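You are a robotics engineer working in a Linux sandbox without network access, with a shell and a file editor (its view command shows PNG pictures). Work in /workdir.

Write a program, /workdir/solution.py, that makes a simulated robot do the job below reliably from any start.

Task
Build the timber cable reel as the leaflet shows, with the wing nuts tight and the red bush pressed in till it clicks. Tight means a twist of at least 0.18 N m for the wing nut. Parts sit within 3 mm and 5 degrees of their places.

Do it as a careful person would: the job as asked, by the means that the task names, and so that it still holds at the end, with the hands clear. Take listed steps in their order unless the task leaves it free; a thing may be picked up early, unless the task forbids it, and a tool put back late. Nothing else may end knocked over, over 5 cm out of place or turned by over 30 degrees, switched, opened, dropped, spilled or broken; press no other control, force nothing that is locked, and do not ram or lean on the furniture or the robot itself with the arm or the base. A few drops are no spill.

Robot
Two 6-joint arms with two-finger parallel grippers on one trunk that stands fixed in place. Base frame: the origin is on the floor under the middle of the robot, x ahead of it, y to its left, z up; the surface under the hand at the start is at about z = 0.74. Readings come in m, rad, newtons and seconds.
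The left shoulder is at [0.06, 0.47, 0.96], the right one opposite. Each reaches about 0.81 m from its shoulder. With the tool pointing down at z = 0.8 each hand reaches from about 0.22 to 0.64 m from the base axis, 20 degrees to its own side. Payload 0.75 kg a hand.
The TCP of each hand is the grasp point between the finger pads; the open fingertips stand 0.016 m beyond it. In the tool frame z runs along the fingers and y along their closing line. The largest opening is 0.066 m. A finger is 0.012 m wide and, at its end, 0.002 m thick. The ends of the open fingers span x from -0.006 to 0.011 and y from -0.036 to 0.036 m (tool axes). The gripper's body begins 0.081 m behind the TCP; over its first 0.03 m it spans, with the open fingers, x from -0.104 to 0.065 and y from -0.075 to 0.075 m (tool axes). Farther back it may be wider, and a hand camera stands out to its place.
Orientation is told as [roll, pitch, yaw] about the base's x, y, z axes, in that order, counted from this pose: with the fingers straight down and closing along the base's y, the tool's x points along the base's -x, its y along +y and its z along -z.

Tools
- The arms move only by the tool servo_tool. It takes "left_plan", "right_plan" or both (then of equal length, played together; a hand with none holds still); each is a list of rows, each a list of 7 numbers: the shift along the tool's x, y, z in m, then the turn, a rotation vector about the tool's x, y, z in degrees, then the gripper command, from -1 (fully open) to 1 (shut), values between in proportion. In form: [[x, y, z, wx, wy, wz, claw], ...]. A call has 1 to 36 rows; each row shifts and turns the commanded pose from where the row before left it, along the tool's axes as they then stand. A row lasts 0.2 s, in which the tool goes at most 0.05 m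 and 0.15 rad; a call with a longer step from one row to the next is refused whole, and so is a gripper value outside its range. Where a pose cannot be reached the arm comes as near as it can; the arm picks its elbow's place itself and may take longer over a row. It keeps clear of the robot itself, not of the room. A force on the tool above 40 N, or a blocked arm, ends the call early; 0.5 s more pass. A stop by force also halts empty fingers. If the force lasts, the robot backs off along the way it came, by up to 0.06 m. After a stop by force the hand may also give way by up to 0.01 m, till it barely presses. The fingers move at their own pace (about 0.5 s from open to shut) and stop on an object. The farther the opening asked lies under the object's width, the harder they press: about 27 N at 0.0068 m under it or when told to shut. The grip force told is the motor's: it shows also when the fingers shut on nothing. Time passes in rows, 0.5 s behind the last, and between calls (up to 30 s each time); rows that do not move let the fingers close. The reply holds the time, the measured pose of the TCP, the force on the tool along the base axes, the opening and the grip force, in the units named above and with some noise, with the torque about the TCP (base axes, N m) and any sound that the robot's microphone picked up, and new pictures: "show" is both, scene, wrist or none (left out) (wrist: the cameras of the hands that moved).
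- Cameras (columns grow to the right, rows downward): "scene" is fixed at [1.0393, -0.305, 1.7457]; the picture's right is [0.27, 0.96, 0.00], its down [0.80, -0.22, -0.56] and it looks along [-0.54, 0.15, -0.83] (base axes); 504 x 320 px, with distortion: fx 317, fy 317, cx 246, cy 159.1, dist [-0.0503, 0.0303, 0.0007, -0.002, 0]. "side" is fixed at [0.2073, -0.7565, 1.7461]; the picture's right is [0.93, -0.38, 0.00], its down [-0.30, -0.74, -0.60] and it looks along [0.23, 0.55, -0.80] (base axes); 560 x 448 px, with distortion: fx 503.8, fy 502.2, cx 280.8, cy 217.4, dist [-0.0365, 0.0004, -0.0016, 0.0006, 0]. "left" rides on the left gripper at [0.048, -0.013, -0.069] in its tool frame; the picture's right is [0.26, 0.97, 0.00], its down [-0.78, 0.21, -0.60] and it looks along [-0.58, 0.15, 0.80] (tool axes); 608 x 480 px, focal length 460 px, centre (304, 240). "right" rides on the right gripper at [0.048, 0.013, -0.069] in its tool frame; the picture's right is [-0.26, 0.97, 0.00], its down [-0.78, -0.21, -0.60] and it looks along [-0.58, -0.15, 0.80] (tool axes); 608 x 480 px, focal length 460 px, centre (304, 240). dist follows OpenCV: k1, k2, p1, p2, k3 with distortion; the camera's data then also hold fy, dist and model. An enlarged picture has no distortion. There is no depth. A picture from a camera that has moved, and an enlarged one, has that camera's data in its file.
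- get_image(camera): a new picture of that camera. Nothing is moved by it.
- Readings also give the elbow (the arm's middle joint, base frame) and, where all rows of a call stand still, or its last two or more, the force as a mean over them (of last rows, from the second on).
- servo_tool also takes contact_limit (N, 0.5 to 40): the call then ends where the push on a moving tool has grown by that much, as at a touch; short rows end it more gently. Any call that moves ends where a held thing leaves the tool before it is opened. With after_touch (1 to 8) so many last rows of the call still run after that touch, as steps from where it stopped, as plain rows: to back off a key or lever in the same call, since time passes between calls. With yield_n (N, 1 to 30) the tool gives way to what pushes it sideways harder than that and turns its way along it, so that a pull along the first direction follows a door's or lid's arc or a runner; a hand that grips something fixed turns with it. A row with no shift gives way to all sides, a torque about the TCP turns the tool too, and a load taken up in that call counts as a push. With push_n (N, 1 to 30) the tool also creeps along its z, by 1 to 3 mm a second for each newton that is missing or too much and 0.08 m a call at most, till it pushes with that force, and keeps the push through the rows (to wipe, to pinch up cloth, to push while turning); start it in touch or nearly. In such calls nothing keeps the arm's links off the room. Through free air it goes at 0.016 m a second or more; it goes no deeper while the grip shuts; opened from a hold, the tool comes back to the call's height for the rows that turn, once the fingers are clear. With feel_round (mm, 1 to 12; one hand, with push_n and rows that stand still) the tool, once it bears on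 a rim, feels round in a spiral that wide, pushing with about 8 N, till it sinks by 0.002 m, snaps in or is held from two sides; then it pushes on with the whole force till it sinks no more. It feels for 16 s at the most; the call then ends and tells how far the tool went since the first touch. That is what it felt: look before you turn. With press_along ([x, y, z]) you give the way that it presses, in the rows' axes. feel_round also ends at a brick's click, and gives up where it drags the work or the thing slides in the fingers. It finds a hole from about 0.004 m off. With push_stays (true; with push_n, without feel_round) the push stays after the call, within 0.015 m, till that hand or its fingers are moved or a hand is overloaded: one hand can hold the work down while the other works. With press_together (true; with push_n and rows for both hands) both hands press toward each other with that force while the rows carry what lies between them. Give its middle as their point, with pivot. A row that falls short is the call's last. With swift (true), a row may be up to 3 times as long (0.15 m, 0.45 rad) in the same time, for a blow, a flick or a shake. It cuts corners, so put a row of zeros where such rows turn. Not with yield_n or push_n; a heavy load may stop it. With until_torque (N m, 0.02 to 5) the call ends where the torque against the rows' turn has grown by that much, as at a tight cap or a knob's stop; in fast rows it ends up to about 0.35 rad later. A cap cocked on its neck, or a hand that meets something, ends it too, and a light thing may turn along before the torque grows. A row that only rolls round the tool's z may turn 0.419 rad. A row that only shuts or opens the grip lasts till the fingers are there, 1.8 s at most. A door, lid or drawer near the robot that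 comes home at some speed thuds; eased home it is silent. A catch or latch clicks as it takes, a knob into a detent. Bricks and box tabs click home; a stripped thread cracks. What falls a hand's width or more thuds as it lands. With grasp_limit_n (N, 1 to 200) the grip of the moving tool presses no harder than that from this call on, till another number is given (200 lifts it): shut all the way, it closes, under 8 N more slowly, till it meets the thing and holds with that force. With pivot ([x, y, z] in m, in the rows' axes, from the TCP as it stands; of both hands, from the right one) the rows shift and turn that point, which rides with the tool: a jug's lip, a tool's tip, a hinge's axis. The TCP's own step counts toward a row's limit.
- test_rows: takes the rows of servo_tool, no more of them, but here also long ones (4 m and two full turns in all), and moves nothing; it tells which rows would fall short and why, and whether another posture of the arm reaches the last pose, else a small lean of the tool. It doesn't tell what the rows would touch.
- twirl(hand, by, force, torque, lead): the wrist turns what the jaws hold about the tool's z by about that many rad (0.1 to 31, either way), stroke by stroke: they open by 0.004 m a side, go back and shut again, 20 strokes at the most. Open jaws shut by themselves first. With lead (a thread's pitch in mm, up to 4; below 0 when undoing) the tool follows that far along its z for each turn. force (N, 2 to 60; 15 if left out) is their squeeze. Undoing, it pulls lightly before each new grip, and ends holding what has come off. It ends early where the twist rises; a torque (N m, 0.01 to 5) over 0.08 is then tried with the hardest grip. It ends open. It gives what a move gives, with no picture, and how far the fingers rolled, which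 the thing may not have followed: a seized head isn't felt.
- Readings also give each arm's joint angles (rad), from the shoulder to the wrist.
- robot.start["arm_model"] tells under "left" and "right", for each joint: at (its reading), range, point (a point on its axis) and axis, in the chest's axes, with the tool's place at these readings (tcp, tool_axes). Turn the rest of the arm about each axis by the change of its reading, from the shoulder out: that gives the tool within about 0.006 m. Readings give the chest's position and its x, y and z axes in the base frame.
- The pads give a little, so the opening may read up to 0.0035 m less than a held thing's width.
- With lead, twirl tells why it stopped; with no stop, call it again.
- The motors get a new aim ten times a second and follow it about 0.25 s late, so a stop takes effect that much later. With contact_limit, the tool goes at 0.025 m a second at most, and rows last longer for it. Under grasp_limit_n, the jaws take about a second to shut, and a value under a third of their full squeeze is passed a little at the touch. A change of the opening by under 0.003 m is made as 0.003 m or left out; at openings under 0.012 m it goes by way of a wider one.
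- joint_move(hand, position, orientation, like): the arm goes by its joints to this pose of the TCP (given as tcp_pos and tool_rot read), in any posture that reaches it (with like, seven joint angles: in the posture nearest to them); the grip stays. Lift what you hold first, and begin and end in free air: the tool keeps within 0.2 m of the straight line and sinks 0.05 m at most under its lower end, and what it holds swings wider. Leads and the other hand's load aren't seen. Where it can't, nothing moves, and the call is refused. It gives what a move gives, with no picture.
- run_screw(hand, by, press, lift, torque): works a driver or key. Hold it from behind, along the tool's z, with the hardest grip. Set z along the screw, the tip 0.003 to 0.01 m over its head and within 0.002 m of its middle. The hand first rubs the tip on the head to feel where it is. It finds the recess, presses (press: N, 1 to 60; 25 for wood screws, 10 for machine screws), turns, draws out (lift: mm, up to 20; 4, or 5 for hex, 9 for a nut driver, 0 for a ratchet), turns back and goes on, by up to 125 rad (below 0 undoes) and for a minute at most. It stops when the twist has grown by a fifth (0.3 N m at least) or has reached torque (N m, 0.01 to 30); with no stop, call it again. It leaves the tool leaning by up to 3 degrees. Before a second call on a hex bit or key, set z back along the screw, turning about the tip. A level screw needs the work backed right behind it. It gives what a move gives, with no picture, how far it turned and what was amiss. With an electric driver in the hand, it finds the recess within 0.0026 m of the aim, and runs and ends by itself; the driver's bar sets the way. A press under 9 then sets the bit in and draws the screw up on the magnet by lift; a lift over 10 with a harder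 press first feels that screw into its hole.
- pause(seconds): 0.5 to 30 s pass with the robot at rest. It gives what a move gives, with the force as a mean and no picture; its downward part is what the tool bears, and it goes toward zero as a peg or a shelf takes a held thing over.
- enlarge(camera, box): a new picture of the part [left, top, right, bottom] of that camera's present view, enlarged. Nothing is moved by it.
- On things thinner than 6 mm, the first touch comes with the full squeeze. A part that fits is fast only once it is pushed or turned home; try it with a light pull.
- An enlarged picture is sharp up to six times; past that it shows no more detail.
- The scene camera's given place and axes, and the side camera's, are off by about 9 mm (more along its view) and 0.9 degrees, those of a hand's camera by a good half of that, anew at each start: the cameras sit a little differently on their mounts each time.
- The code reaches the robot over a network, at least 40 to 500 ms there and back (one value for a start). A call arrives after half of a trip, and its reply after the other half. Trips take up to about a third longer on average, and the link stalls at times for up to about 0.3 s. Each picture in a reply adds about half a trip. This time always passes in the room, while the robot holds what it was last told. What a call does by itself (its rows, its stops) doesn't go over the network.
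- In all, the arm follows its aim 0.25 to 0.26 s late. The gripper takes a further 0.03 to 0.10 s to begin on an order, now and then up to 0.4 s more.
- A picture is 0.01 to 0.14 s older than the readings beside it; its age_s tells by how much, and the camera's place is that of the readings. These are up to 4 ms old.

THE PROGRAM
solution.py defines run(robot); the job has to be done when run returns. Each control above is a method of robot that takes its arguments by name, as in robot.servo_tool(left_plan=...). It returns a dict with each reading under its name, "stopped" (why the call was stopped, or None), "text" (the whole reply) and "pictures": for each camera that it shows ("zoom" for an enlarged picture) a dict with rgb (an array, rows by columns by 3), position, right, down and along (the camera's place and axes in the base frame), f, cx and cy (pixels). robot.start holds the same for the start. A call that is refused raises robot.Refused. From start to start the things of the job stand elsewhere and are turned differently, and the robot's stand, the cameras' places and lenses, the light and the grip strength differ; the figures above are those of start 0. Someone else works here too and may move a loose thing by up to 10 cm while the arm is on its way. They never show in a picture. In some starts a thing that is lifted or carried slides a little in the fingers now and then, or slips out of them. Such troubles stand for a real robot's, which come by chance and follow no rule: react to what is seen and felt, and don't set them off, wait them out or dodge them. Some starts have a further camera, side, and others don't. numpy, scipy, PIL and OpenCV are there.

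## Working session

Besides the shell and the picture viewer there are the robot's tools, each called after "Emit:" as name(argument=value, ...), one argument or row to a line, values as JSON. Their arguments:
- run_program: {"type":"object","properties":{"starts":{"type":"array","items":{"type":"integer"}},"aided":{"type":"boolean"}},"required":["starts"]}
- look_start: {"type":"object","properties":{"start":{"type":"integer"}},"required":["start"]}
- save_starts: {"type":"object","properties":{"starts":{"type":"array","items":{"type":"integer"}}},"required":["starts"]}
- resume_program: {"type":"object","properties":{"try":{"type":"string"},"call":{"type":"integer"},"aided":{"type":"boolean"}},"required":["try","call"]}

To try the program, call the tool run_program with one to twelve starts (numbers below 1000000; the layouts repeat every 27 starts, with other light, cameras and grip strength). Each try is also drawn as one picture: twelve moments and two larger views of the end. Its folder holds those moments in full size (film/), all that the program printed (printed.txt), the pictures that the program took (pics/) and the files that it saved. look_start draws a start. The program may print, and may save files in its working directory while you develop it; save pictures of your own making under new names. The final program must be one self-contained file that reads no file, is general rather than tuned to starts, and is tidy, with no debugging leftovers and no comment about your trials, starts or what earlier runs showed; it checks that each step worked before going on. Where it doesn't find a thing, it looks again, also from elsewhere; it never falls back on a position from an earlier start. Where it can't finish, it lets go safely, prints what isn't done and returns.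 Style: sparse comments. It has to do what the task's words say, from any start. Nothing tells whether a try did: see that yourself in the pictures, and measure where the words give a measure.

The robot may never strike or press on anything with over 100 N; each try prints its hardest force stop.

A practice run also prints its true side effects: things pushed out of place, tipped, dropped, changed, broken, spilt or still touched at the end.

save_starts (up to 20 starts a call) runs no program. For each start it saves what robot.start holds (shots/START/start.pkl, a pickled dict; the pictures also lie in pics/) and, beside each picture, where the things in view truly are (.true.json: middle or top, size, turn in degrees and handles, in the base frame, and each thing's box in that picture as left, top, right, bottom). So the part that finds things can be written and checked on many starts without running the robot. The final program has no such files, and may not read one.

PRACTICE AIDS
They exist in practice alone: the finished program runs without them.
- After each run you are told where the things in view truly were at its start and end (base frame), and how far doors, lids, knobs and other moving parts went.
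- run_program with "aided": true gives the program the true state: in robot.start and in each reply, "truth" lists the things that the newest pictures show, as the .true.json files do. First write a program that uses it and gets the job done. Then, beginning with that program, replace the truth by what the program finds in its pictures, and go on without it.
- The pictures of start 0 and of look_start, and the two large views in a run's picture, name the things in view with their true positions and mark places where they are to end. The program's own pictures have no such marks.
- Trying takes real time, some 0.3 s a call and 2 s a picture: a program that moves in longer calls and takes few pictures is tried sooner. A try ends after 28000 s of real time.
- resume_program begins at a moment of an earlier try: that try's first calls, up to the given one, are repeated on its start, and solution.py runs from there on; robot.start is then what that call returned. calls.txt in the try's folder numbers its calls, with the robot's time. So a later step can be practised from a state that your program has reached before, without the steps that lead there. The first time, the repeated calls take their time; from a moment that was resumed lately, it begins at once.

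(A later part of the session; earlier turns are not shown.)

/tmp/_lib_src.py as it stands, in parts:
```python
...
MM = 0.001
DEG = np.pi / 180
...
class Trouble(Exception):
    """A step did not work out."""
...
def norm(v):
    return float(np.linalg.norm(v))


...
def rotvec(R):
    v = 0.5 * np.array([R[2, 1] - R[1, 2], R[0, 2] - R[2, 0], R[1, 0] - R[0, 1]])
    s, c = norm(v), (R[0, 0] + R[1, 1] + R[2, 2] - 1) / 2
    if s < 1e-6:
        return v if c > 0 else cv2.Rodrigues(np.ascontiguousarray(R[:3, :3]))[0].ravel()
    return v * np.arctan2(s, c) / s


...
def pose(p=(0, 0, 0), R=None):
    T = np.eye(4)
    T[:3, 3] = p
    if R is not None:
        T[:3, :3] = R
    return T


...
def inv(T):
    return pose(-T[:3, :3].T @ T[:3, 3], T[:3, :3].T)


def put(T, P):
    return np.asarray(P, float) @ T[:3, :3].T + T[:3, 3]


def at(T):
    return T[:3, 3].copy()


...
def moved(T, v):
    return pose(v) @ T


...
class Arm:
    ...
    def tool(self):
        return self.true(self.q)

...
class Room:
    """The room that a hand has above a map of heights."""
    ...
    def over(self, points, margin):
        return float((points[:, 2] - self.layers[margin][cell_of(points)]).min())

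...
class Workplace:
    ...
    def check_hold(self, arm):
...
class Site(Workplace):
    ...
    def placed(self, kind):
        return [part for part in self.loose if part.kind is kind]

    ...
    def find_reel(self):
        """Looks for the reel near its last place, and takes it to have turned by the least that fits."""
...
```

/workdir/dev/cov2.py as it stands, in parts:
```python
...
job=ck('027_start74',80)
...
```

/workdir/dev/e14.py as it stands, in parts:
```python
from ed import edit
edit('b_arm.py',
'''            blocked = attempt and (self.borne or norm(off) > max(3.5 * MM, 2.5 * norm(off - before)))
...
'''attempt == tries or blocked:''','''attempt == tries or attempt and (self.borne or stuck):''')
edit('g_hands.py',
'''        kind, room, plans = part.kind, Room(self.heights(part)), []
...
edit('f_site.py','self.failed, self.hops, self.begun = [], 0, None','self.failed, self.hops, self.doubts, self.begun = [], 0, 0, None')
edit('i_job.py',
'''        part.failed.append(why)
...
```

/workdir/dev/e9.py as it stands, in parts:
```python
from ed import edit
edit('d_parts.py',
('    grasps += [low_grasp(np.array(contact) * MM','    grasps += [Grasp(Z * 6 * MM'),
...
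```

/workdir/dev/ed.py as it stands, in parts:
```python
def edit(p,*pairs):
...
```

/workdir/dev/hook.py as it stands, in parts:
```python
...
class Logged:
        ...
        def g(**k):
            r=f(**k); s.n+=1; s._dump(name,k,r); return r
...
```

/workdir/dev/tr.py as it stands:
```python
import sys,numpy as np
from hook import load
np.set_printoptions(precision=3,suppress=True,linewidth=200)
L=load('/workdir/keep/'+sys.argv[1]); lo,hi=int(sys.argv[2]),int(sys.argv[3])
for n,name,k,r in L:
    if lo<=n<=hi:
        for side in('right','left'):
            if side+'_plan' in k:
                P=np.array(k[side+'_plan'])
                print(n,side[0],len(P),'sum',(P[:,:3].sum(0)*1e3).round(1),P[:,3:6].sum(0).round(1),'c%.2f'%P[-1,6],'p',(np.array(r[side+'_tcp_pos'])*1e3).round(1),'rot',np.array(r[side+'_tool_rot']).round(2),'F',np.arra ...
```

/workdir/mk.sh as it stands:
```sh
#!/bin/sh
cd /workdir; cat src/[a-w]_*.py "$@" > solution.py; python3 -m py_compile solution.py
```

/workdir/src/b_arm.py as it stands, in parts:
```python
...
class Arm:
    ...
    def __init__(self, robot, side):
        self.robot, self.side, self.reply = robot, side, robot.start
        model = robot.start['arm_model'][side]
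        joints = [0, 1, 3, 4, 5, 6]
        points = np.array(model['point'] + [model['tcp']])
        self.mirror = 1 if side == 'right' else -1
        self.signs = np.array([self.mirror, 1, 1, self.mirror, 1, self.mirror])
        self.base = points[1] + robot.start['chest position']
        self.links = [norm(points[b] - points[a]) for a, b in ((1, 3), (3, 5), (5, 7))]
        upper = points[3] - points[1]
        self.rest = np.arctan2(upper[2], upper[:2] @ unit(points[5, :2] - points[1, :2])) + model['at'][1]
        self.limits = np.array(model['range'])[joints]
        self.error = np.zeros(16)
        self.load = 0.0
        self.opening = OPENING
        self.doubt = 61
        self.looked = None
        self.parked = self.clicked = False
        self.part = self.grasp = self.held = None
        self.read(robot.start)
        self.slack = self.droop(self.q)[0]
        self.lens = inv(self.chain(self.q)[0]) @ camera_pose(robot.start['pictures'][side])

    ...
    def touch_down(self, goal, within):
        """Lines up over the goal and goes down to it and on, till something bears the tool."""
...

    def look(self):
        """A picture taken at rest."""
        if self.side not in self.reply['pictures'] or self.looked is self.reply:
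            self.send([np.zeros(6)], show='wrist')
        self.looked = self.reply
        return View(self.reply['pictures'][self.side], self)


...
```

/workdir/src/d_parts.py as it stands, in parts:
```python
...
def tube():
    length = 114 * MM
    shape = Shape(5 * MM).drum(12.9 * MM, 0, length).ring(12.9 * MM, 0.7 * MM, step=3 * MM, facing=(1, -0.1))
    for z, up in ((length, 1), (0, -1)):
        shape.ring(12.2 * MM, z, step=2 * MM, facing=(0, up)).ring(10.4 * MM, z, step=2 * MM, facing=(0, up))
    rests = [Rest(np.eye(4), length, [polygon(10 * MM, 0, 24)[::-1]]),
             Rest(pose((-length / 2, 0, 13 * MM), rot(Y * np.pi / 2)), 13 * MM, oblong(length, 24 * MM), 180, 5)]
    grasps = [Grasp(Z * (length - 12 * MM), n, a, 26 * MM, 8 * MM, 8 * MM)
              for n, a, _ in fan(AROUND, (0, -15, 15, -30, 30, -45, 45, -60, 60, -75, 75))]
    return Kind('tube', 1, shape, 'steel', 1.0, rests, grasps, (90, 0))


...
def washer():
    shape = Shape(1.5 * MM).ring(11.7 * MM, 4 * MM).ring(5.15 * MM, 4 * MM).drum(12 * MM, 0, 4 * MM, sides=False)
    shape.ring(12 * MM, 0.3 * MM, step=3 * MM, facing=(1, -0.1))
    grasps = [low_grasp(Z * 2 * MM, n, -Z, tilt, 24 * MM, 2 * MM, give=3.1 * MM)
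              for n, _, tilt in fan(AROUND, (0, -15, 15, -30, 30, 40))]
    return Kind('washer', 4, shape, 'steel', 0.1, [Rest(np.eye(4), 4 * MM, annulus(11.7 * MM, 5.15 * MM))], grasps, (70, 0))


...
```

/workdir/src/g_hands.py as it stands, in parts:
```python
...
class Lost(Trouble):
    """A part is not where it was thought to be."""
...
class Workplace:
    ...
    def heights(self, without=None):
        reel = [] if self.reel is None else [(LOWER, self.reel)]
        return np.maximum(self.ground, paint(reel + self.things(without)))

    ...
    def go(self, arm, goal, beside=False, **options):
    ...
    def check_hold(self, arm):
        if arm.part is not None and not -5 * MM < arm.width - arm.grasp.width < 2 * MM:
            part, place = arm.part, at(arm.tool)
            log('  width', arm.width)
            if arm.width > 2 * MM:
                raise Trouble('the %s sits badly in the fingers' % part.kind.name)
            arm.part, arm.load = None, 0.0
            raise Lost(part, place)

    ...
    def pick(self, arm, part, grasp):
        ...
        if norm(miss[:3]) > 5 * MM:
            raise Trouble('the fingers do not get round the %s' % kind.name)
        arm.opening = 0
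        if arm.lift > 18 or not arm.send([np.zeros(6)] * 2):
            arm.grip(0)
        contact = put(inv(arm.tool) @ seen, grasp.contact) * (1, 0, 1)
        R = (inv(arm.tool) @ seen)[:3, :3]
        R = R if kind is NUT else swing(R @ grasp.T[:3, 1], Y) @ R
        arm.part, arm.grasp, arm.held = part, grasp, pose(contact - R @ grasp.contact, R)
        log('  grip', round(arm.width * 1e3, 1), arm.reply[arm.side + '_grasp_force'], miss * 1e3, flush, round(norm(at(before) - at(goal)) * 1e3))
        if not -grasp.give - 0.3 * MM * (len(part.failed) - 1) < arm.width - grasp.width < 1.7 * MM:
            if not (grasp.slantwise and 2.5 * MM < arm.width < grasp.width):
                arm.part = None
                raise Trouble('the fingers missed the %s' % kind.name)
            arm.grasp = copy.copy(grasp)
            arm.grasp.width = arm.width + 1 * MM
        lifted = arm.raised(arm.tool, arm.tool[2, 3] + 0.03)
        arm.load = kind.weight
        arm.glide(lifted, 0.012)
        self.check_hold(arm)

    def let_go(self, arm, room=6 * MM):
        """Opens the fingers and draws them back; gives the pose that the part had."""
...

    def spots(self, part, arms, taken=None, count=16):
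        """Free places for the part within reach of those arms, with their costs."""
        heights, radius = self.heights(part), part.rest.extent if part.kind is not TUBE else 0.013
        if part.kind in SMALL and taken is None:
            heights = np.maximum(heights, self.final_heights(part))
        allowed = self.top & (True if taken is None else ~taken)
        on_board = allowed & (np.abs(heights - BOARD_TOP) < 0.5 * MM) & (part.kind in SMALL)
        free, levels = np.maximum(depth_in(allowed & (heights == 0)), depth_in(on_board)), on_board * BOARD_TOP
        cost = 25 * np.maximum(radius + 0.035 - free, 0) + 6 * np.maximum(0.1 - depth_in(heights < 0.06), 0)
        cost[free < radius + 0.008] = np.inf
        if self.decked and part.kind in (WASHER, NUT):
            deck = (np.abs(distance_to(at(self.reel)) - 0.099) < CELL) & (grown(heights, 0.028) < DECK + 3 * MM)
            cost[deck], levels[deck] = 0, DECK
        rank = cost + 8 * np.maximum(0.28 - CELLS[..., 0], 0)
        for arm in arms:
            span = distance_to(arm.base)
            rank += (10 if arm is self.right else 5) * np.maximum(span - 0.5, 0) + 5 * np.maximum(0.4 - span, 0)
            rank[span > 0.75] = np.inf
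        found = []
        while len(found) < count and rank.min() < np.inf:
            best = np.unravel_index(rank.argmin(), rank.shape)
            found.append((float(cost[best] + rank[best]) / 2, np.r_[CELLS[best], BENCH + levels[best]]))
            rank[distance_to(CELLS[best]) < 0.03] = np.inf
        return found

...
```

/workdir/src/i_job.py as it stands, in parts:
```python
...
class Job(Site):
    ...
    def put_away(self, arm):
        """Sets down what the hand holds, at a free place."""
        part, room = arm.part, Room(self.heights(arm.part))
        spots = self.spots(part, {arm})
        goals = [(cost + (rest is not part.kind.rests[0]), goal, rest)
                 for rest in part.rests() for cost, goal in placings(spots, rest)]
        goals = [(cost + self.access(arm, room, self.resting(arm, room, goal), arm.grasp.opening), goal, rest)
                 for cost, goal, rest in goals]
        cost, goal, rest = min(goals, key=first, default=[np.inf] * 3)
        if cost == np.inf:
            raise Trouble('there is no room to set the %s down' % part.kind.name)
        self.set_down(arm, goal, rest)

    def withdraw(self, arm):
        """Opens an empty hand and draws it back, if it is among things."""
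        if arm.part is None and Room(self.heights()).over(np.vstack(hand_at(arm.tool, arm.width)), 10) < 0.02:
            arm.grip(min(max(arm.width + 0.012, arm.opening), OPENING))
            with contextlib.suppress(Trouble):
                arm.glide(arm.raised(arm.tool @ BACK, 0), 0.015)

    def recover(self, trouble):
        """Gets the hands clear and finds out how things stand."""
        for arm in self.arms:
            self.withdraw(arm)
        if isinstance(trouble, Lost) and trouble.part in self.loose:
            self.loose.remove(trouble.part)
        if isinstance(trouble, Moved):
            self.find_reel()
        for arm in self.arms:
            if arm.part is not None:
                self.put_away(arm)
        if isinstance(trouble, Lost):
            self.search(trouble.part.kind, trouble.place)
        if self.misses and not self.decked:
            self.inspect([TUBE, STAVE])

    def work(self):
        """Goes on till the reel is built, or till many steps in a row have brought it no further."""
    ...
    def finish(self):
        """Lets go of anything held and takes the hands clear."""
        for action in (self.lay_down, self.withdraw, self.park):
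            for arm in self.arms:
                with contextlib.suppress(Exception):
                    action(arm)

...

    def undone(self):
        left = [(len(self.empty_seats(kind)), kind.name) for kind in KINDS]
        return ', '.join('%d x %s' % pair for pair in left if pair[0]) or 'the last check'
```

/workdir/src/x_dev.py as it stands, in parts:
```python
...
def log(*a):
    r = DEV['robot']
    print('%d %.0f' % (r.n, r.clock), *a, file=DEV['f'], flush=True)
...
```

```bash
cd /workdir; cp -r runs/032_start* keep/; for s in 206 233 260 287; do echo == $s; grep TROUBLE keep/032_start$s/dbg.txt | cut -c1-110 | uniq -c -f2 | head -14; grep -A9 "pick.*wing nut \[6[345]" keep/032_start$s/dbg.txt | grep "pick\|grip\|set " | cut -c1-150; done; awk '$1>=385 && $1<=408' keep/032_start260/dbg.txt | cut -c1-170 | head -50; tail -12 keep/032_start260/dbg.txt | cut -c1-170; cd dev; python3 tr.py 032_start260 388 404 | cut -c1-190;  python3 tr.py 032_start260 436 442 | cut -c1-190
```

```text
== 206
      1 85 230 TROUBLE Lost('the stave was lost from sight') 
      1 109 282 TROUBLE Trouble('the fingers do not get round the stave') 
      1 158 355 TROUBLE Trouble('the stave does not go in') 
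      2 168 373 TROUBLE Lost('the stave was lost from sight') 
      1 556 1101 TROUBLE Lost('the washer was lost from sight') 
      1 788 1514 TROUBLE Trouble('the fingers do not get round the wing nut') 
473 949 pick right wing nut [648.7 -38.3 748. ] tilt 49 q None
480 966   grip 31.4 33.2 [ 2.5  0.9 -3.5  7.5  7.7 -4.1] True 15
481 967 set right [ 418.  -736.   743.2] q [-0.8  0.7  1.7  0.6  0.9  0.1]
== 233
      1 346 755 TROUBLE Lost('the stave was lost from sight') 
      1 353 795 TROUBLE Trouble('the fingers missed the stave') 
      1 356 802 TROUBLE Trouble('the stave has moved to where this hold has no room') 
      1 358 811 TROUBLE Trouble('the right hand cannot go straight there') 
      1 361 820 TROUBLE Trouble('the stave has moved to where this hold has no room') 
      2 361 820 TROUBLE Trouble('no hand can move the stave') 
      1 361 820 TROUBLE Lost('the stave was lost from sight') 
      1 416 949 TROUBLE Trouble('the fingers missed the washer') 
      1 595 1282 TROUBLE Trouble('the fingers missed the wing nut') 
      1 609 1308 TROUBLE Trouble('the fingers do not get round the wing nut') 
      1 638 1390 TROUBLE Moved('the reel was lost from sight') 
47 159 pick right wing nut [646.4 -38.8 748. ] tilt 57 q None
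55 176   grip 29.5 32.9 [  0.2  -0.4  -0.2  -4.4  -2.3 -11.2] True 14
56 177 set right [ 397.9 -826.7  748. ] q [-0.5  0.9  1.4 -1.   1.1  2.2]
== 260
      1 389 897 TROUBLE Trouble('the fingers missed the washer') 
     39 397 912 TROUBLE Trouble('the washer sits badly in the fingers') 
333 774 pick right wing nut [647.3 -38.  748. ] tilt 57 q None
340 792   grip 29.2 33.2 [ 1.   0.5 -0.6  1.6 -4.5 -5.3] True 14
341 793 set right [ 471.1 -760.8  748. ] q [-0.9  1.1  0.9  0.6  1.6 -2.3]
== 287
      1 354 898 TROUBLE Lost('the wing nut was lost from sight') 
      1 659 1588 TROUBLE Trouble('the fingers do not get round the wing nut') 
352 886 pick right wing nut [648.1 -40.7 748. ] tilt 57 q None
356 908 pick right wing nut [ 599.  -125.2  748.5] tilt 52 q None
388 896   settle 4 [-0.7 -2.  -2.8  2.6 -7.   3. ] 2.8
389 897   grip 0.0 24.7 [ 0.8  2.1  2.8 -2.6  7.  -3. ] False 11
389 897 TROUBLE Trouble('the fingers missed the washer') 
391 900 === step 11 cpu 70 pics 101
391 900 fetch washer inf
391 900 shift washer [('right', 0.61), ('left', 1.43)]
391 900 pick right washer [324.3 114.1 756. ] tilt 30 q [ 1.1  1.   1.1  0.4  0.7 -0.7]
392 905   see washer 0.9 81 [-0.8  1.  -5.  -4.1 -1.2 -0. ]
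393 906   settle 0 [-0.1  0.4  0.1 -4.  -0.6  8.7] -0.1
395 908   settle 1 [ 0.7 -0.6  0.2 -1.3 -4.1 -5.7] -0.2
396 910   grip 22.8 32.5 [-0.6  0.6 -0.2  1.3  4.1  5.7] False 12
397 912   width 0.0031
397 912 TROUBLE Trouble('the washer sits badly in the fingers') 
397 912 set right [ 448. -158.  854.] q [ 0.5  0.4  1.8  0.6  0.7 -1.2]
398 916   width 0.0031
398 916 TROUBLE Trouble('the washer sits badly in the fingers') 
398 916 set right [ 448. -158.  854.] q [ 0.5  0.4  1.8  0.6  0.7 -1.2]
399 918   width 0.0031
399 918 TROUBLE Trouble('the washer sits badly in the fingers') 
399 918 set right [ 448. -158.  854.] q [ 0.5  0.4  1.8  0.6  0.7 -1.2]
400 920   width 0.0031
400 920 TROUBLE Trouble('the washer sits badly in the fingers') 
400 920 set right [ 448. -158.  854.] q [ 0.5  0.4  1.8  0.6  0.7 -1.2]
401 922   width 0.0031
401 922 TROUBLE Trouble('the washer sits badly in the fingers') 
401 922 set right [ 448. -158.  854.] q [ 0.5  0.4  1.8  0.6  0.7 -1.2]
402 924   width 0.0031
402 924 TROUBLE Trouble('the washer sits badly in the fingers') 
402 924 set right [ 448. -158.  854.] q [ 0.5  0.4  1.8  0.6  0.7 -1.2]
403 926   width 0.0031
403 926 TROUBLE Trouble('the washer sits badly in the fingers') 
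403 926 set right [ 448. -158.  854.] q [ 0.5  0.4  1.8  0.6  0.7 -1.2]
404 929   width 0.0031
404 929 TROUBLE Trouble('the washer sits badly in the fingers') 
404 929 set right [ 448. -158.  854.] q [ 0.5  0.4  1.8  0.6  0.7 -1.2]
405 931   width 0.0031
405 931 TROUBLE Trouble('the washer sits badly in the fingers') 
405 931 set right [ 448. -158.  854.] q [ 0.5  0.4  1.8  0.6  0.7 -1.2]
406 933   width 0.0031
406 933 TROUBLE Trouble('the washer sits badly in the fingers') 
406 933 set right [ 448. -158.  854.] q [ 0.5  0.4  1.8  0.6  0.7 -1.2]
407 935   width 0.0031
407 935 TROUBLE Trouble('the washer sits badly in the fingers') 
407 935 set right [ 448. -158.  854.] q [ 0.5  0.4  1.8  0.6  0.7 -1.2]
408 937   width 0.0031
408 937 TROUBLE Trouble('the washer sits badly in the fingers') 
408 937 set right [ 448. -158.  854.] q [ 0.5  0.4  1.8  0.6  0.7 -1.2]
433 990   width 0.0031
433 990 TROUBLE Trouble('the washer sits badly in the fingers') 
433 990 set right [ 448. -158.  854.] q [ 0.5  0.4  1.8  0.6  0.7 -1.2]
434 992   width 0.0031
434 992 TROUBLE Trouble('the washer sits badly in the fingers') 
434 992 set right [ 448. -158.  854.] q [ 0.5  0.4  1.8  0.6  0.7 -1.2]
435 994   width 0.0031
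435 994 TROUBLE Trouble('the washer sits badly in the fingers') 
435 994 set right [ 448. -158.  854.] q [ 0.5  0.4  1.8  0.6  0.7 -1.2]
436 996   width 0.0031
437 998   settle 0 [-1.1 -0.5 -0.   0.4 -6.9  2.9] 12.8
439 1000   touch 5.5 [  4.3   3.   12.   23.8  -8.6 -16.5] [-7.8, -6.9, 22.1]
388 r 1 sum [ 0.5 -1.  -1.2] [0.2 0.1 0. ] c-0.33 p [322.1  59.  772.9] rot [ 0.    0.03 -3.14] F [-5. -9.  2.] w43.9 t895.7  
389 r 2 sum [0. 0. 0.] [0. 0. 0.] c1.00 p [323.3  58.4 773.1] rot [ 0.    0.03 -3.14] F [-3. -6.  3.] w0.0 t897.1  
390 r 3 sum [ 1.5 -0.9 -2.6] [0.2 0.2 0.3] c0.64 p [323.   60.2 773. ] rot [-0.01  0.03 -3.13] F [0. 1. 0.] w11.9 t898.5  
391 r 4 sum [  4.2  -5.7 -57.5] [1.5 0.6 0.1] c0.64 p [323.2  59.7 813.3] rot [-0.    0.02 -3.14] F [ 0.  0. -5.] w11.9 t900.1  
392 r 16 sum [-17.5 -21.8  13. ] [ 19.1 -19.7  89.9] c-0.33 p [324.6  94.7 812.9] rot [-0.04 -0.53  1.6 ] F [ 6. 11. -4.] w43.9 t904.8  
393 r 3 sum [12.4  6.1 47.2] [-0.5  1.3 -0. ] c-0.33 p [322.  107.3 780.7] rot [-0.03 -0.52  1.59] F [ -5. -12.   3.] w43.9 t906.4  
394 r 2 sum [-0.4  0.5 11.8] [-0.2  0.2 -0.2] c-0.33 p [323.3 113.7 770.9] rot [-0.03 -0.53  1.59] F [ -6. -12.   2.] w43.9 t907.5  
395 r 1 sum [ 0.   1.6 -0. ] [-0.5 -0.  -0.4] c-0.33 p [321.3 114.2 770.4] rot [-0.03 -0.52  1.6 ] F [ -7. -13.   3.] w43.9 t908.5  
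396 r 2 sum [0. 0. 0.] [0. 0. 0.] c1.00 p [321.5 114.1 770.3] rot [-0.03 -0.52  1.6 ] F [ -6. -11.   2.] w22.8 t909.9  
397 r 4 sum [-31.   -4.5 -42. ] [ 0.7 -1.5 -0.3] c1.00 p [320.4 115.  800.3] rot [-0.03 -0.52  1.6 ] F [-1. -0. -7.] w3.1 t911.5  
398 r 12 sum [ 189.8 -155.7 -205.6] [ 7.8  2.4 13.2] c1.00 p [ 448.6 -154.5  901.1] rot [-0.03 -0.52  1.34] F [ 9.  5. -3.] w3.1 t915.5  
399 r 2 sum [ 2.9 -1.9 -0.1] [ 0.3 -0.   0.3] c1.00 p [ 449.6 -158.3  899.7] rot [-0.03 -0.51  1.33] F [ 9.  6. -3.] w3.1 t917.6  
400 r 2 sum [-0.9  1.8  0.6] [-0.1 -0.1 -0.1] c1.00 p [ 449.2 -158.6  899.7] rot [-0.03 -0.51  1.33] F [10.  5. -3.] w3.1 t919.8  
401 r 2 sum [ 6.8  2.2 11.2] [-1.   1.   0.5] c1.00 p [ 448.1 -158.4  899.3] rot [-0.03 -0.52  1.33] F [2. 2. 3.] w3.1 t922.0  
402 r 2 sum [-4.8 -2.9 -1.6] [ 0.5 -0.3 -0.1] c1.00 p [ 448.2 -158.6  897.9] rot [-0.02 -0.52  1.33] F [-3. -4.  2.] w3.1 t924.2  
403 r 2 sum [ -8.9  -1.  -11.8] [ 0.9 -0.8 -0.7] c1.00 p [ 447.8 -157.7  899.5] rot [-0.03 -0.51  1.33] F [-0. -0. -6.] w3.1 t926.5  
404 r 2 sum [ 6.7  0.5 10.1] [-1.1  0.6  0.3] c1.00 p [ 447.5 -154.9  901.7] rot [-0.03 -0.52  1.34] F [-3. -2.  2.] w3.1 t928.6  
436 r 2 sum [-2.   2.9 -8.2] [ 0.3 -0.4 -0.2] c1.00 p [ 446.9 -157.8  898.8] rot [-0.02 -0.51  1.32] F [ 6.  4. -4.] w3.1 t996.4  
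437 r 4 sum [18.8  1.7 31.3] [-0.6  0.7  0.2] c1.00 p [ 449.6 -156.2  882.5] rot [-0.03 -0.52  1.33] F [-1. -1. 12.] w3.1 t998.1  
438 r 1 sum [3.9 0.7 7. ] [-0.8  0.8  0.6] c1.00 p [ 450.3 -155.8  881.8] rot [-0.02 -0.53  1.32] F [-9. -7. 18.] w3.1 t999.1  
439 r 1 sum [3.4 0.7 4.1] [-0.3  0.6  0.4] c1.00 p [ 450.9 -154.8  881.6] rot [-0.02 -0.53  1.31] F [-8. -7. 22.] w3.1 t1000.0  
440 r 3 sum [-18.8  -5.9 -21.8] [ 1.9 -3.  -0.2] c-0.09 p [ 448.1 -155.3  873.2] rot [-0.01 -0.52  1.31] F [ 3.  1. -5.] w36.0 t1001.4  
441 r 5 sum [  1.3  -0.2 -48.8] [0.2 0.1 0.2] c-0.09 p [ 444.8 -177.1  920.7] rot [-0.02 -0.53  1.32] F [10.  6. -3.] w36.0 t1003.2  
442 r 17 sum [ 488.3 -188.1 -248. ] [20.  34.7 70.3] c-0.09 p [ 199.9 -623.9 1029.7] rot [-0.03  0.01  0.01] F [ 5. -4.  3.] w36.0 t1007.5  
```

```bash
cd /workdir; awk '$1>=340 && $1<=380' keep/032_start233/dbg.txt | grep -v "===" | cut -c1-170; ls keep/032_start233/snaps | awk -F_ '$1>=346 && $1<=366' | tr '\n' ' '; ls keep/032_start260/ck | tail -5; grep -n "^39[0-9]" runs/032_start260/calls.txt | cut -c1-100
```

```text
340 739   reel 0.9 249 [-0.3  0.3  0.4 -5.1 -2.8  2.8]
340 739   see tube 0.88 124 [-0.7  0.   2.1 -0.1  4.3 -0. ]
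340 739   sits tube [-0.1  0.1  0.5 -0.1  4.3 -0. ]
340 739   reel 0.9 243 [ 0.   0.   0.4 -5.1 -2.8 -0. ]
340 739   see stave 0.75 76 [ 1.2 -2.  -8.2  7.1 -2.5  0.8]
340 739   sits stave [ 0.5 -1.5 -4.3  7.1 -2.5  0.8]
341 740   reel 0.89 245 [ 0.   0.   0.5 -4.4 -3.2 -0.6]
342 742   reel 0.92 174 [ 0.   0.2  0.5 -2.6 -2.1  0.2]
342 742   see stave 0.83 102 [ 0.3 -0.6  1.4 -0.1  1.2  4.9]
342 742   sits stave [ 0.7 -0.6  0.4 -0.1  1.2  4.9]
342 742   reel 0.9 242 [-0.3 -0.3  0.4 -5.1 -2.8  0.2]
342 742   see stave 0.73 103 [ 1.1 -1.2 -1.4 -1.1 -2.6 19.4]
342 742   sits stave [ 0.6 -0.9 -0.4 -1.1 -2.6 19.4]
342 742   reel 0.91 243 [-0.   0.   0.4 -5.1 -2.8  0.1]
342 742   see stave 0.92 131 [ 1.9 -0.2 -2.7  2.3  1.1 -5.4]
342 742   sits stave [ 1.  -0.1 -0.7  2.3  1.1 -5.4]
342 742   reel 0.9 243 [-0.  -0.   0.4 -5.2 -2.7  0. ]
342 742   see stave 0.96 126 [ 1.2  1.  -0.8  3.1 -4.1  2.4]
342 742   sits stave [ 0.7  0.8 -0.2  3.1 -4.1  2.4]
342 742   reel 0.9 243 [ 0.  -0.   0.4 -5.1 -2.8 -0. ]
342 742   see stave 0.87 104 [ 2.9  1.6 -5.2  0.1 -1.7 10.6]
342 742   sits stave [ 1.5  0.6 -1.5  0.1 -1.7 10.6]
342 742   reel 0.9 243 [ 0.   0.   0.4 -5.1 -2.8 -0. ]
342 742   see stave 0.82 95 [  1.9   1.8  -1.8   3.6  -6.2 -19.3]
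342 742   sits stave [  1.5   1.2  -0.4   3.6  -6.2 -19.3]
342 742   reel 0.91 243 [-0.  -0.   0.4 -5.1 -2.8  0.1]
342 742   see stave 0.32 97 [ -1.1  -3.6   2.   -1.6  -2.  101.1]
343 744   reel 0.89 243 [-0.   0.   0.4 -4.5 -3.7 -1.1]
344 746   reel 0.94 222 [ 0.1 -0.4  0.2 -4.7 -2.8  1.1]
344 746   see stave 0.26 98 [  3.5  -0.   -0.3  -4.   -2.9 204.2]
345 750   reel 0.88 131 [ 0.3  0.1  0.5 -4.2 -3.3 -0. ]
345 750   see stave 0.41 73 [ -2.9   1.6   2.9   0.6   0.2 219.8]
346 755   reel 0.94 228 [-0.  -0.   0.  -6.8 -4.2  1.1]
346 755   see stave 0.48 123 [ -0.2   2.7  -1.6   0.6   6.2 -51.4]
346 755 TROUBLE Lost('the stave was lost from sight') 
348 764   closer stave [ 403.5 -225.   747. ] [747. 756.] [(0.55, array([ 449.4, -186.7,  797. ])), (0.43, array([ 407.3, -278.9,  797. ])), (0.31, array([ 403., -223.,  
349 767   tumbled [(np.float64(0.78), array([ 420.4, -228.8,  799. ]), 23), (np.float64(0.78), array([ 420.7, -228.8,  799.9]), 23)]
349 767   found stave 0.78 [ 420.4 -228.8  799. ] 23 True
349 767 fetch stave 3.3
349 767 shift stave [('right', 2.07)]
349 767 pick right stave [ 438.9 -234.5  752.8] tilt 15 q [ 0.8  0.5  1.7 -0.5  1.1 -0. ]
350 792   see stave 0.81 64 [ 0.3 -0.4 -2.6  6.   8.2  6.7]
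351 793   settle 0 [ 0.4 -0.1  0.9 -0.3 -2.5  0.3] -0.9
352 794   settle 0 [ 0.3  0.   0.3  1.8 -1.8 -4.3] -0.3
353 795   grip 19.8 33.5 [-0.3 -0.  -0.3 -1.8  1.8  4.3] False 25
353 795 TROUBLE Trouble('the fingers missed the stave') 
355 798 fetch stave 3.32
355 798 shift stave [('right', 2.37)]
355 798 pick right stave [ 438.7 -235.1  752.8] tilt 0 q [ 0.8  0.3  1.9 -0.6  0.7 -0.1]
356 802   see stave 0.65 87 [ 17.2   6.6 -10.8  91.8 -13.9  55.9]
356 802 TROUBLE Trouble('the stave has moved to where this hold has no room') 
356 802 fetch stave 4.55
356 802 shift stave [('right', 4.79)]
356 802 pick right stave [ 453.1 -233.6  752.8] tilt 15 q [ 0.7  0.3  2.1 -0.5  0.3  2.9]
357 810   see stave 0.86 104 [ -8.2  -9.9  -0.9 -35.2  17.5 -86.3]
358 811   settle 0 [ 0.5 -0.2  1.1 -4.7 -3.9  2.6] -1.1
358 811 TROUBLE Trouble('the right hand cannot go straight there') 
360 813 fetch stave 3.29
360 813 shift stave [('right', 3.11)]
360 813 pick right stave [ 445.6 -241.7  752.8] tilt 15 q [ 0.7  0.2  2.1 -0.6  0.4 -0.1]
361 820   see stave 0.7 59 [ 5.2 11.6 -6.5 17.2 28.5 27.3]
361 820 TROUBLE Trouble('the stave has moved to where this hold has no room') 
361 820 fetch stave inf
361 820 shift stave []
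361 820 TROUBLE Trouble('no hand can move the stave') 
361 820 fetch stave inf
361 820 shift stave []
361 820 TROUBLE Trouble('no hand can move the stave') 
361 820 fetch stave inf
361 820 shift stave []
361 820 TROUBLE Lost('the stave was lost from sight') 
363 830   closer stave [ 409.6 -228.2  747. ] [747. 756.] [(0.54, array([ 447.9, -186.8,  797. ])), (0.52, array([ 410.2, -228.5,  797. ])), (0.33, array([ 406.3, -271.9,
364 833   tumbled [(np.float64(0.83), array([ 409.1, -228. ,  797.6]), 0), (np.float64(0.82), array([ 409. , -229.3,  798.1]), 0)]
364 833   found stave 0.83 [ 409.1 -228.   797.6] 0 True
364 833 fetch stave 0.94
364 833 pick right stave [ 409.1 -228.   747.6] tilt 15 q [0.5 0.3 2.  0.2 0.7 2.3]
365 855   see stave 0.91 60 [ 1.  -0.8 -3.  -0.4 -0.5 -0.3]
366 856   settle 0 [-0.   0.5  0.8 -2.4  3.3 -0.5] -0.8
367 858   settle 0 [ 0.7 -0.3  1.5 -3.3 -2.9 -7.1] -1.5
368 859   grip 15.2 32.7 [-0.6  0.3 -1.5  3.3  2.9  7.1] False 25
370 864   held [0.79, 0.81] 200 [ 1.3 -0.4  0.6 -0.3 -3.5  0.9]
370 864   reel 1.0 71 [ 0.6  0.2  0.5 -5.7 -3.2 -2.7]
371 865   settle 0 [ 0.3 -0.4 -0.   2.4  1.1 -4.3] 6.1
372 866   dip 0.0 0.5
373 867   insert True [-0.6  0.4 -0.8  0.3  6.1 -1.4]
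376 871   reel 0.96 85 [-0.2  0.4  0.9 -5.5 -4.6 -0.2]
376 871   see stave 0.95 93 [ 0.4 -0.1 -2.1 -2.  -1.2 -3.2]
376 871   sits stave [ 0.5  0.2 -0.5 -2.  -1.2 -3.2]
377 878   reel 0.93 245 [ 0.1  0.   0.3 -6.1 -2.4 -0.4]
378 879   reel 0.92 257 [ 0.5  0.6  0.1 -5.1 -4.7  1.2]
378 879   see tube 0.89 124 [-1.   0.   2.8 -0.8  4.8 -0. ]
378 879   sits tube [-0.2  0.1  0.7 -0.8  4.8 -0. ]
378 879   reel 0.91 242 [-0.  -0.   0.  -5.1 -4.4 -0. ]
378 879   see stave 0.83 98 [ 0.6 -1.4 -5.6  6.8  6.2  2.1]
378 879   sits stave [ 0.4 -0.8 -1.8  6.8  6.2  2.1]
378 879   reel 0.91 242 [ 0.  -0.   0.  -5.1 -4.4 -0.1]
378 879   see stave 0.69 101 [ 1.8 -1.4 -3.4  1.  -0.4 25.3]
378 879   sits stave [ 0.9 -0.9 -0.9  1.  -0.4 25.3]
378 879   reel 0.91 242 [-0.   0.   0.  -5.1 -4.4  0. ]
378 879   see stave 0.89 130 [ 1.4 -0.3 -2.2 -0.2  3.7 -3.9]
378 879   sits stave [ 0.8 -0.2 -0.6 -0.2  3.7 -3.9]
378 879   reel 0.91 242 [ 0.   0.   0.  -5.1 -4.4 -0. ]
378 879   see stave 0.95 126 [ 1.4  1.  -0.6  2.8 -7.3 -0. ]
378 879   sits stave [ 0.8  0.8 -0.2  2.8 -7.3 -0. ]
378 879   reel 0.91 242 [-0.  -0.   0.  -5.1 -4.4  0.1]
378 879   see stave 0.81 114 [-1.  -1.4  6.2  2.2 -1.7 -6.1]
378 879   sits stave [ 0.1 -0.5  2.6  2.2 -1.7 -6.1]
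378 879   reel 0.91 242 [-0.   0.   0.  -5.1 -4.4 -0. ]
378 879   see stave 0.83 78 [  1.7   2.2  -4.4   2.1   0.4 -27.1]
378 879   sits stave [  1.3   1.2  -1.1   2.1   0.4 -27.1]
378 879   reel 0.91 242 [ 0.  -0.   0.1 -5.1 -4.4 -0. ]
378 879   see stave 0.88 69 [ 2.3 -4.4 -2.6 -4.7  9.  -0.1]
378 879   sits stave [ 2.8 -3.9 -0.6 -4.7  9.  -0.1]
379 881   reel 0.94 244 [ 0.1  0.   0.1 -4.5 -1.8 -0.3]
380 883   reel 0.93 227 [ 1.  -0.3  0.6 -5.1 -4.5  0.4]
380 883   see stave 0.98 102 [ 1.  -1.1  0.4  1.7 -2.7  3.9]
380 883   sits stave [ 0.9 -1.2  0.1  1.7 -2.7  3.9]
380 883   reel 0.89 249 [-0.4  0.2  0.  -5.1 -4.3 -0.2]
380 883   see stave 0.96 88 [ 0.2  0.4 -1.3  2.9 -0.5 -8.3]
380 883   sits stave [ 0.2  0.1 -0.3  2.9 -0.5 -8.3]
380 883 fetch upper flange 0.02
380 883 pick right upper flange [ 517.6 -592.1  740. ] tilt 0 q [-0.3  0.7  1.5 -0.   0.9  0.1]
0346_reel.jpg 0346_see.jpg 0349_closer.jpg 0350_see.jpg 0356_see.jpg 0357_see.jpg 0361_see.jpg 0364_closer.jpg 0365_see.jpg 0333_0.6063_0.3548.pkl
0348_0.6495_-0.1787.pkl
0365_0.8152_-0.3214.pkl
0381_0.7165_0.3316.pkl
0391_0.5206_0.6795.pkl
390:390 898.5 s servo_tool
391:391 900.1 s servo_tool
392:392 904.8 s servo_tool
393:393 906.4 s servo_tool
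394:394 907.5 s servo_tool
395:395 908.5 s servo_tool
396:396 909.9 s servo_tool
397:397 911.5 s servo_tool
398:398 915.5 s servo_tool
399:399 917.6 s servo_tool
```

```bash
cd /workdir/dev; cat > t.py <<'E'
from ed import edit
edit('g_hands.py',
'''            arm.grasp = copy.copy(grasp)
            arm.grasp.width = arm.width + 1 * MM
''','''            arm.keep_hold()
''',
'''            if arm.width > 2 * MM:
                raise Trouble(''','''            if arm.width > 2 * MM:
                arm.keep_hold()
                raise Trouble(''',
'''        arm.part, arm.grasp, arm.held = part, grasp, pose(contact - R @ grasp.contact, R)
''','''        arm.part, arm.grasp, arm.held, arm.fumbles = part, grasp, pose(contact - R @ grasp.contact, R), 0
''',
'''    def spots(self, part, arms, taken=None, count=16):''','''    def spots(self, part, arms, taken=None, on_deck=True):''',
'''        if self.decked and part.kind in (WASHER, NUT):''','''        if on_deck and self.decked and part.kind in (WASHER, NUT):''',
'''while len(found) < count and''','''while len(found) < 16 and''')
edit('b_arm.py',
'''        self.part = self.grasp = self.held = None
''','''        self.part = self.grasp = self.held = None
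        self.fumbles = 0
''',
'''    def look(self):''','''    def keep_hold(self):
        """Takes the opening as it is now for that of the hold."""
        self.grasp = copy.copy(self.grasp)
        self.grasp.width = self.width + 1 * MM

    def look(self):''')
edit('d_parts.py',"grasps, (70, 0))","grasps, (90, 0))")
edit('i_job.py',
'''        """Sets down what the hand holds, at a free place."""
        part, room = arm.part, Room(self.heights(arm.part))
        spots = self.spots(part, {arm})
''','''        """Sets down what the hand holds at a free place, at another after each failure, and at last where it is."""
        part, room = arm.part, Room(self.heights(arm.part))
        arm.fumbles += 1
        if arm.fumbles > 5:
            self.lower_here(arm)
            raise Lost(part, part.middle)
        spots = self.spots(part, {arm}, on_deck=False)[2 * (arm.fumbles - 1):]
''',
'''    def withdraw(self, arm):''','''    def lower_here(self, arm):
        """Lowers the held part onto whatever lies under it and lets go."""
        part = arm.part
        cargo = put(arm.tool @ arm.held, part.kind.skin)
        with contextlib.suppress(Trouble):
            arm.touch_down(moved(arm.tool, -Z * max(Room(self.heights(part)).over(cargo, 2), 0)), 0.01)
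        part.T = arm.tool @ arm.held
        self.let_go(arm)

    def withdraw(self, arm):''',
'''        if isinstance(trouble, Moved):
            self.find_reel()
        for arm in self.arms:
            if arm.part is not None:
                self.put_away(arm)
''','''        try:
            if isinstance(trouble, Moved):
                self.find_reel()
        finally:
            for arm in self.arms:
                if arm.part is not None:
                    self.put_away(arm)
''',
('''        for action in (self.lay_down, self.withdraw, self.park):''','''    def undone(self):'''),
'''        for action in (self.put_away, self.lower_here, self.withdraw, self.park):
            for arm in self.arms:
                if arm.part is not None or action in (self.withdraw, self.park):
                    with contextlib.suppress(Exception):
                        action(arm)

''')
E
cat ed.py; python3 t.py; sed -n '/def put_away/,$p' ../src/i_job.py
```

```text
def edit(p,*pairs):
    p='/workdir/src/'+p; s=open(p).read()
    for a,b in zip(pairs[::2],pairs[1::2]):
        if isinstance(a,tuple):
            i=s.index(a[0]); j=s.index(a[1],i+1) if a[1] else len(s); s=s[:i]+b+s[j:]
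        else:
            assert s.count(a)==1,(s.count(a),a); s=s.replace(a,b)
    open(p,'w').write(s)
    def put_away(self, arm):
        """Sets down what the hand holds at a free place, at another after each failure, and at last where it is."""
        part, room = arm.part, Room(self.heights(arm.part))
        arm.fumbles += 1
        if arm.fumbles > 5:
            self.lower_here(arm)
            raise Lost(part, part.middle)
        spots = self.spots(part, {arm}, on_deck=False)[2 * (arm.fumbles - 1):]
        goals = [(cost + (rest is not part.kind.rests[0]), goal, rest)
                 for rest in part.rests() for cost, goal in placings(spots, rest)]
        goals = [(cost + self.access(arm, room, self.resting(arm, room, goal), arm.grasp.opening), goal, rest)
                 for cost, goal, rest in goals]
        cost, goal, rest = min(goals, key=first, default=[np.inf] * 3)
        if cost == np.inf:
            raise Trouble('there is no room to set the %s down' % part.kind.name)
        self.set_down(arm, goal, rest)

    def lower_here(self, arm):
        """Lowers the held part onto whatever lies under it and lets go."""
        part = arm.part
        cargo = put(arm.tool @ arm.held, part.kind.skin)
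        with contextlib.suppress(Trouble):
            arm.touch_down(moved(arm.tool, -Z * max(Room(self.heights(part)).over(cargo, 2), 0)), 0.01)
        part.T = arm.tool @ arm.held
        self.let_go(arm)

    def withdraw(self, arm):
        """Opens an empty hand and draws it back, if it is among things."""
        if arm.part is None and Room(self.heights()).over(np.vstack(hand_at(arm.tool, arm.width)), 10) < 0.02:
            arm.grip(min(max(arm.width + 0.012, arm.opening), OPENING))
            with contextlib.suppress(Trouble):
                arm.glide(arm.raised(arm.tool @ BACK, 0), 0.015)

    def recover(self, trouble):
        """Gets the hands clear and finds out how things stand."""
        for arm in self.arms:
            self.withdraw(arm)
        if isinstance(trouble, Lost) and trouble.part in self.loose:
            self.loose.remove(trouble.part)
        try:
            if isinstance(trouble, Moved):
                self.find_reel()
        finally:
            for arm in self.arms:
                if arm.part is not None:
                    self.put_away(arm)
        if isinstance(trouble, Lost):
            self.search(trouble.part.kind, trouble.place)
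        if self.misses and not self.decked:
            self.inspect([TUBE, STAVE])

    def work(self):
        """Goes on till the reel is built, or till many steps in a row have brought it no further."""
        trouble, most, idle = None, 0, 0
        while idle < PATIENCE and self.searches < SEARCHES:
            try:
                if trouble:
                    self.recover(trouble)
                    trouble = None
                if not self.step():
                    return None
            except Exception as error:
                log('TROUBLE', repr(error), '' if isinstance(error, Trouble) else 'BUG ' + __import__('traceback').format_exc())
                trouble = error
            most, idle = max(most, len(self.built)), (idle + 1) * (len(self.built) <= most)
        return trouble or Trouble('no step brings the job any further')

    def finish(self):
        """Lets go of anything held and takes the hands clear."""
        for action in (self.put_away, self.lower_here, self.withdraw, self.park):
            for arm in self.arms:
                if arm.part is not None or action in (self.withdraw, self.park):
                        action(arm)

    def undone(self):
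        left = [(len(self.empty_seats(kind)), kind.name) for kind in KINDS]
        return ', '.join('%d x %s' % pair for pair in left if pair[0]) or 'the last check'
```

```bash
cd /workdir/dev; cat > t.py <<'E'
from ed import edit
edit('i_job.py',('''        for action in (self.put_away, self.lower_here, self.withdraw, self.park):''','''    def undone(self):'''),
'''        for arm, action in itertools.product(self.arms, (self.put_away, self.lower_here)):
            if arm.part is not None:
                with contextlib.suppress(Exception):
                    action(arm)
        for action, arm in itertools.product((self.withdraw, self.park), self.arms):
            with contextlib.suppress(Exception):
                action(arm)

''')
E
python3 t.py; cat > ../src/y_exp.py <<'E'

def experiment(job):
    arm = job.right
    log('width', arm.width)
    part = min(job.placed(WASHER), key=lambda p: norm(p.middle - at(arm.tool)))
    grasp = [g for g in WASHER.grasps if abs(g.tilt - 30 * DEG) < .01]
    grasp = min(grasp, key=lambda g: norm(rotvec((part.T @ g.T)[:3, :3].T @ arm.tool[:3, :3])))
    arm.part, arm.grasp, arm.held, arm.fumbles, arm.opening = part, grasp, inv(grasp.T), 0, 0
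    job.left.fumbles = 0
    step = job.step
    def first_check():
        job.step = step
        job.check_hold(arm)
        job.put_away(arm)
        return True
    job.step = first_check
    empty = job.empty_seats
    def fit_nut(seat): raise KeyboardInterrupt
    job.__class__.fit_nut = lambda s, seat: fit_nut(seat)
    job.__class__.free_hemmed_in = lambda s: False
    del job.empty_seats if False else None
    print(job.work())
E
sed -i '/del job.empty_seats/d' ../src/y_exp.py; echo "032_start260 391" > resume.txt; cd ..; ./mk.sh src/x_dev.py src/y_exp.py
```

```text
(no output)
```

```bash
cd /workdir; ls; cat mk.sh; cat final.sh; wc -l src/*.py; cat dev/resume.txt; cat src/y_exp.py
```

```text
__pycache__
dev
final.sh
keep
mk.sh
mont.py
pics
runs
shots
solution.py
src
start0
top.py
v
#!/bin/sh
cd /workdir; cat src/[a-w]_*.py "$@" > solution.py; python3 -m py_compile solution.py
#!/bin/sh
cd /workdir; cat src/[a-w]_*.py src/z_run.py | grep -v -E '^\s*(if heard: )?(log|snap|rep)\(' > solution.py; python3 -m py_compile solution.py
grep -n -E '\b(log|snap|rep)\(' solution.py
   123 src/a_math.py
   353 src/b_arm.py
   290 src/c_vision.py
   251 src/d_parts.py
   111 src/e_calib.py
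   317 src/f_site.py
   394 src/g_hands.py
   240 src/h_survey.py
   490 src/i_job.py
    98 src/x_dev.py
    21 src/y_exp.py
     7 src/z_run.py
  2695 total
032_start260 391

def experiment(job):
    arm = job.right
    log('width', arm.width)
    part = min(job.placed(WASHER), key=lambda p: norm(p.middle - at(arm.tool)))
    grasp = [g for g in WASHER.grasps if abs(g.tilt - 30 * DEG) < .01]
    grasp = min(grasp, key=lambda g: norm(rotvec((part.T @ g.T)[:3, :3].T @ arm.tool[:3, :3])))
    arm.part, arm.grasp, arm.held, arm.fumbles, arm.opening = part, grasp, inv(grasp.T), 0, 0
    job.left.fumbles = 0
    step = job.step
    def first_check():
        job.step = step
        job.check_hold(arm)
        job.put_away(arm)
        return True
    job.step = first_check
    empty = job.empty_seats
    def fit_nut(seat): raise KeyboardInterrupt
    job.__class__.fit_nut = lambda s, seat: fit_nut(seat)
    job.__class__.free_hemmed_in = lambda s: False
    print(job.work())
```

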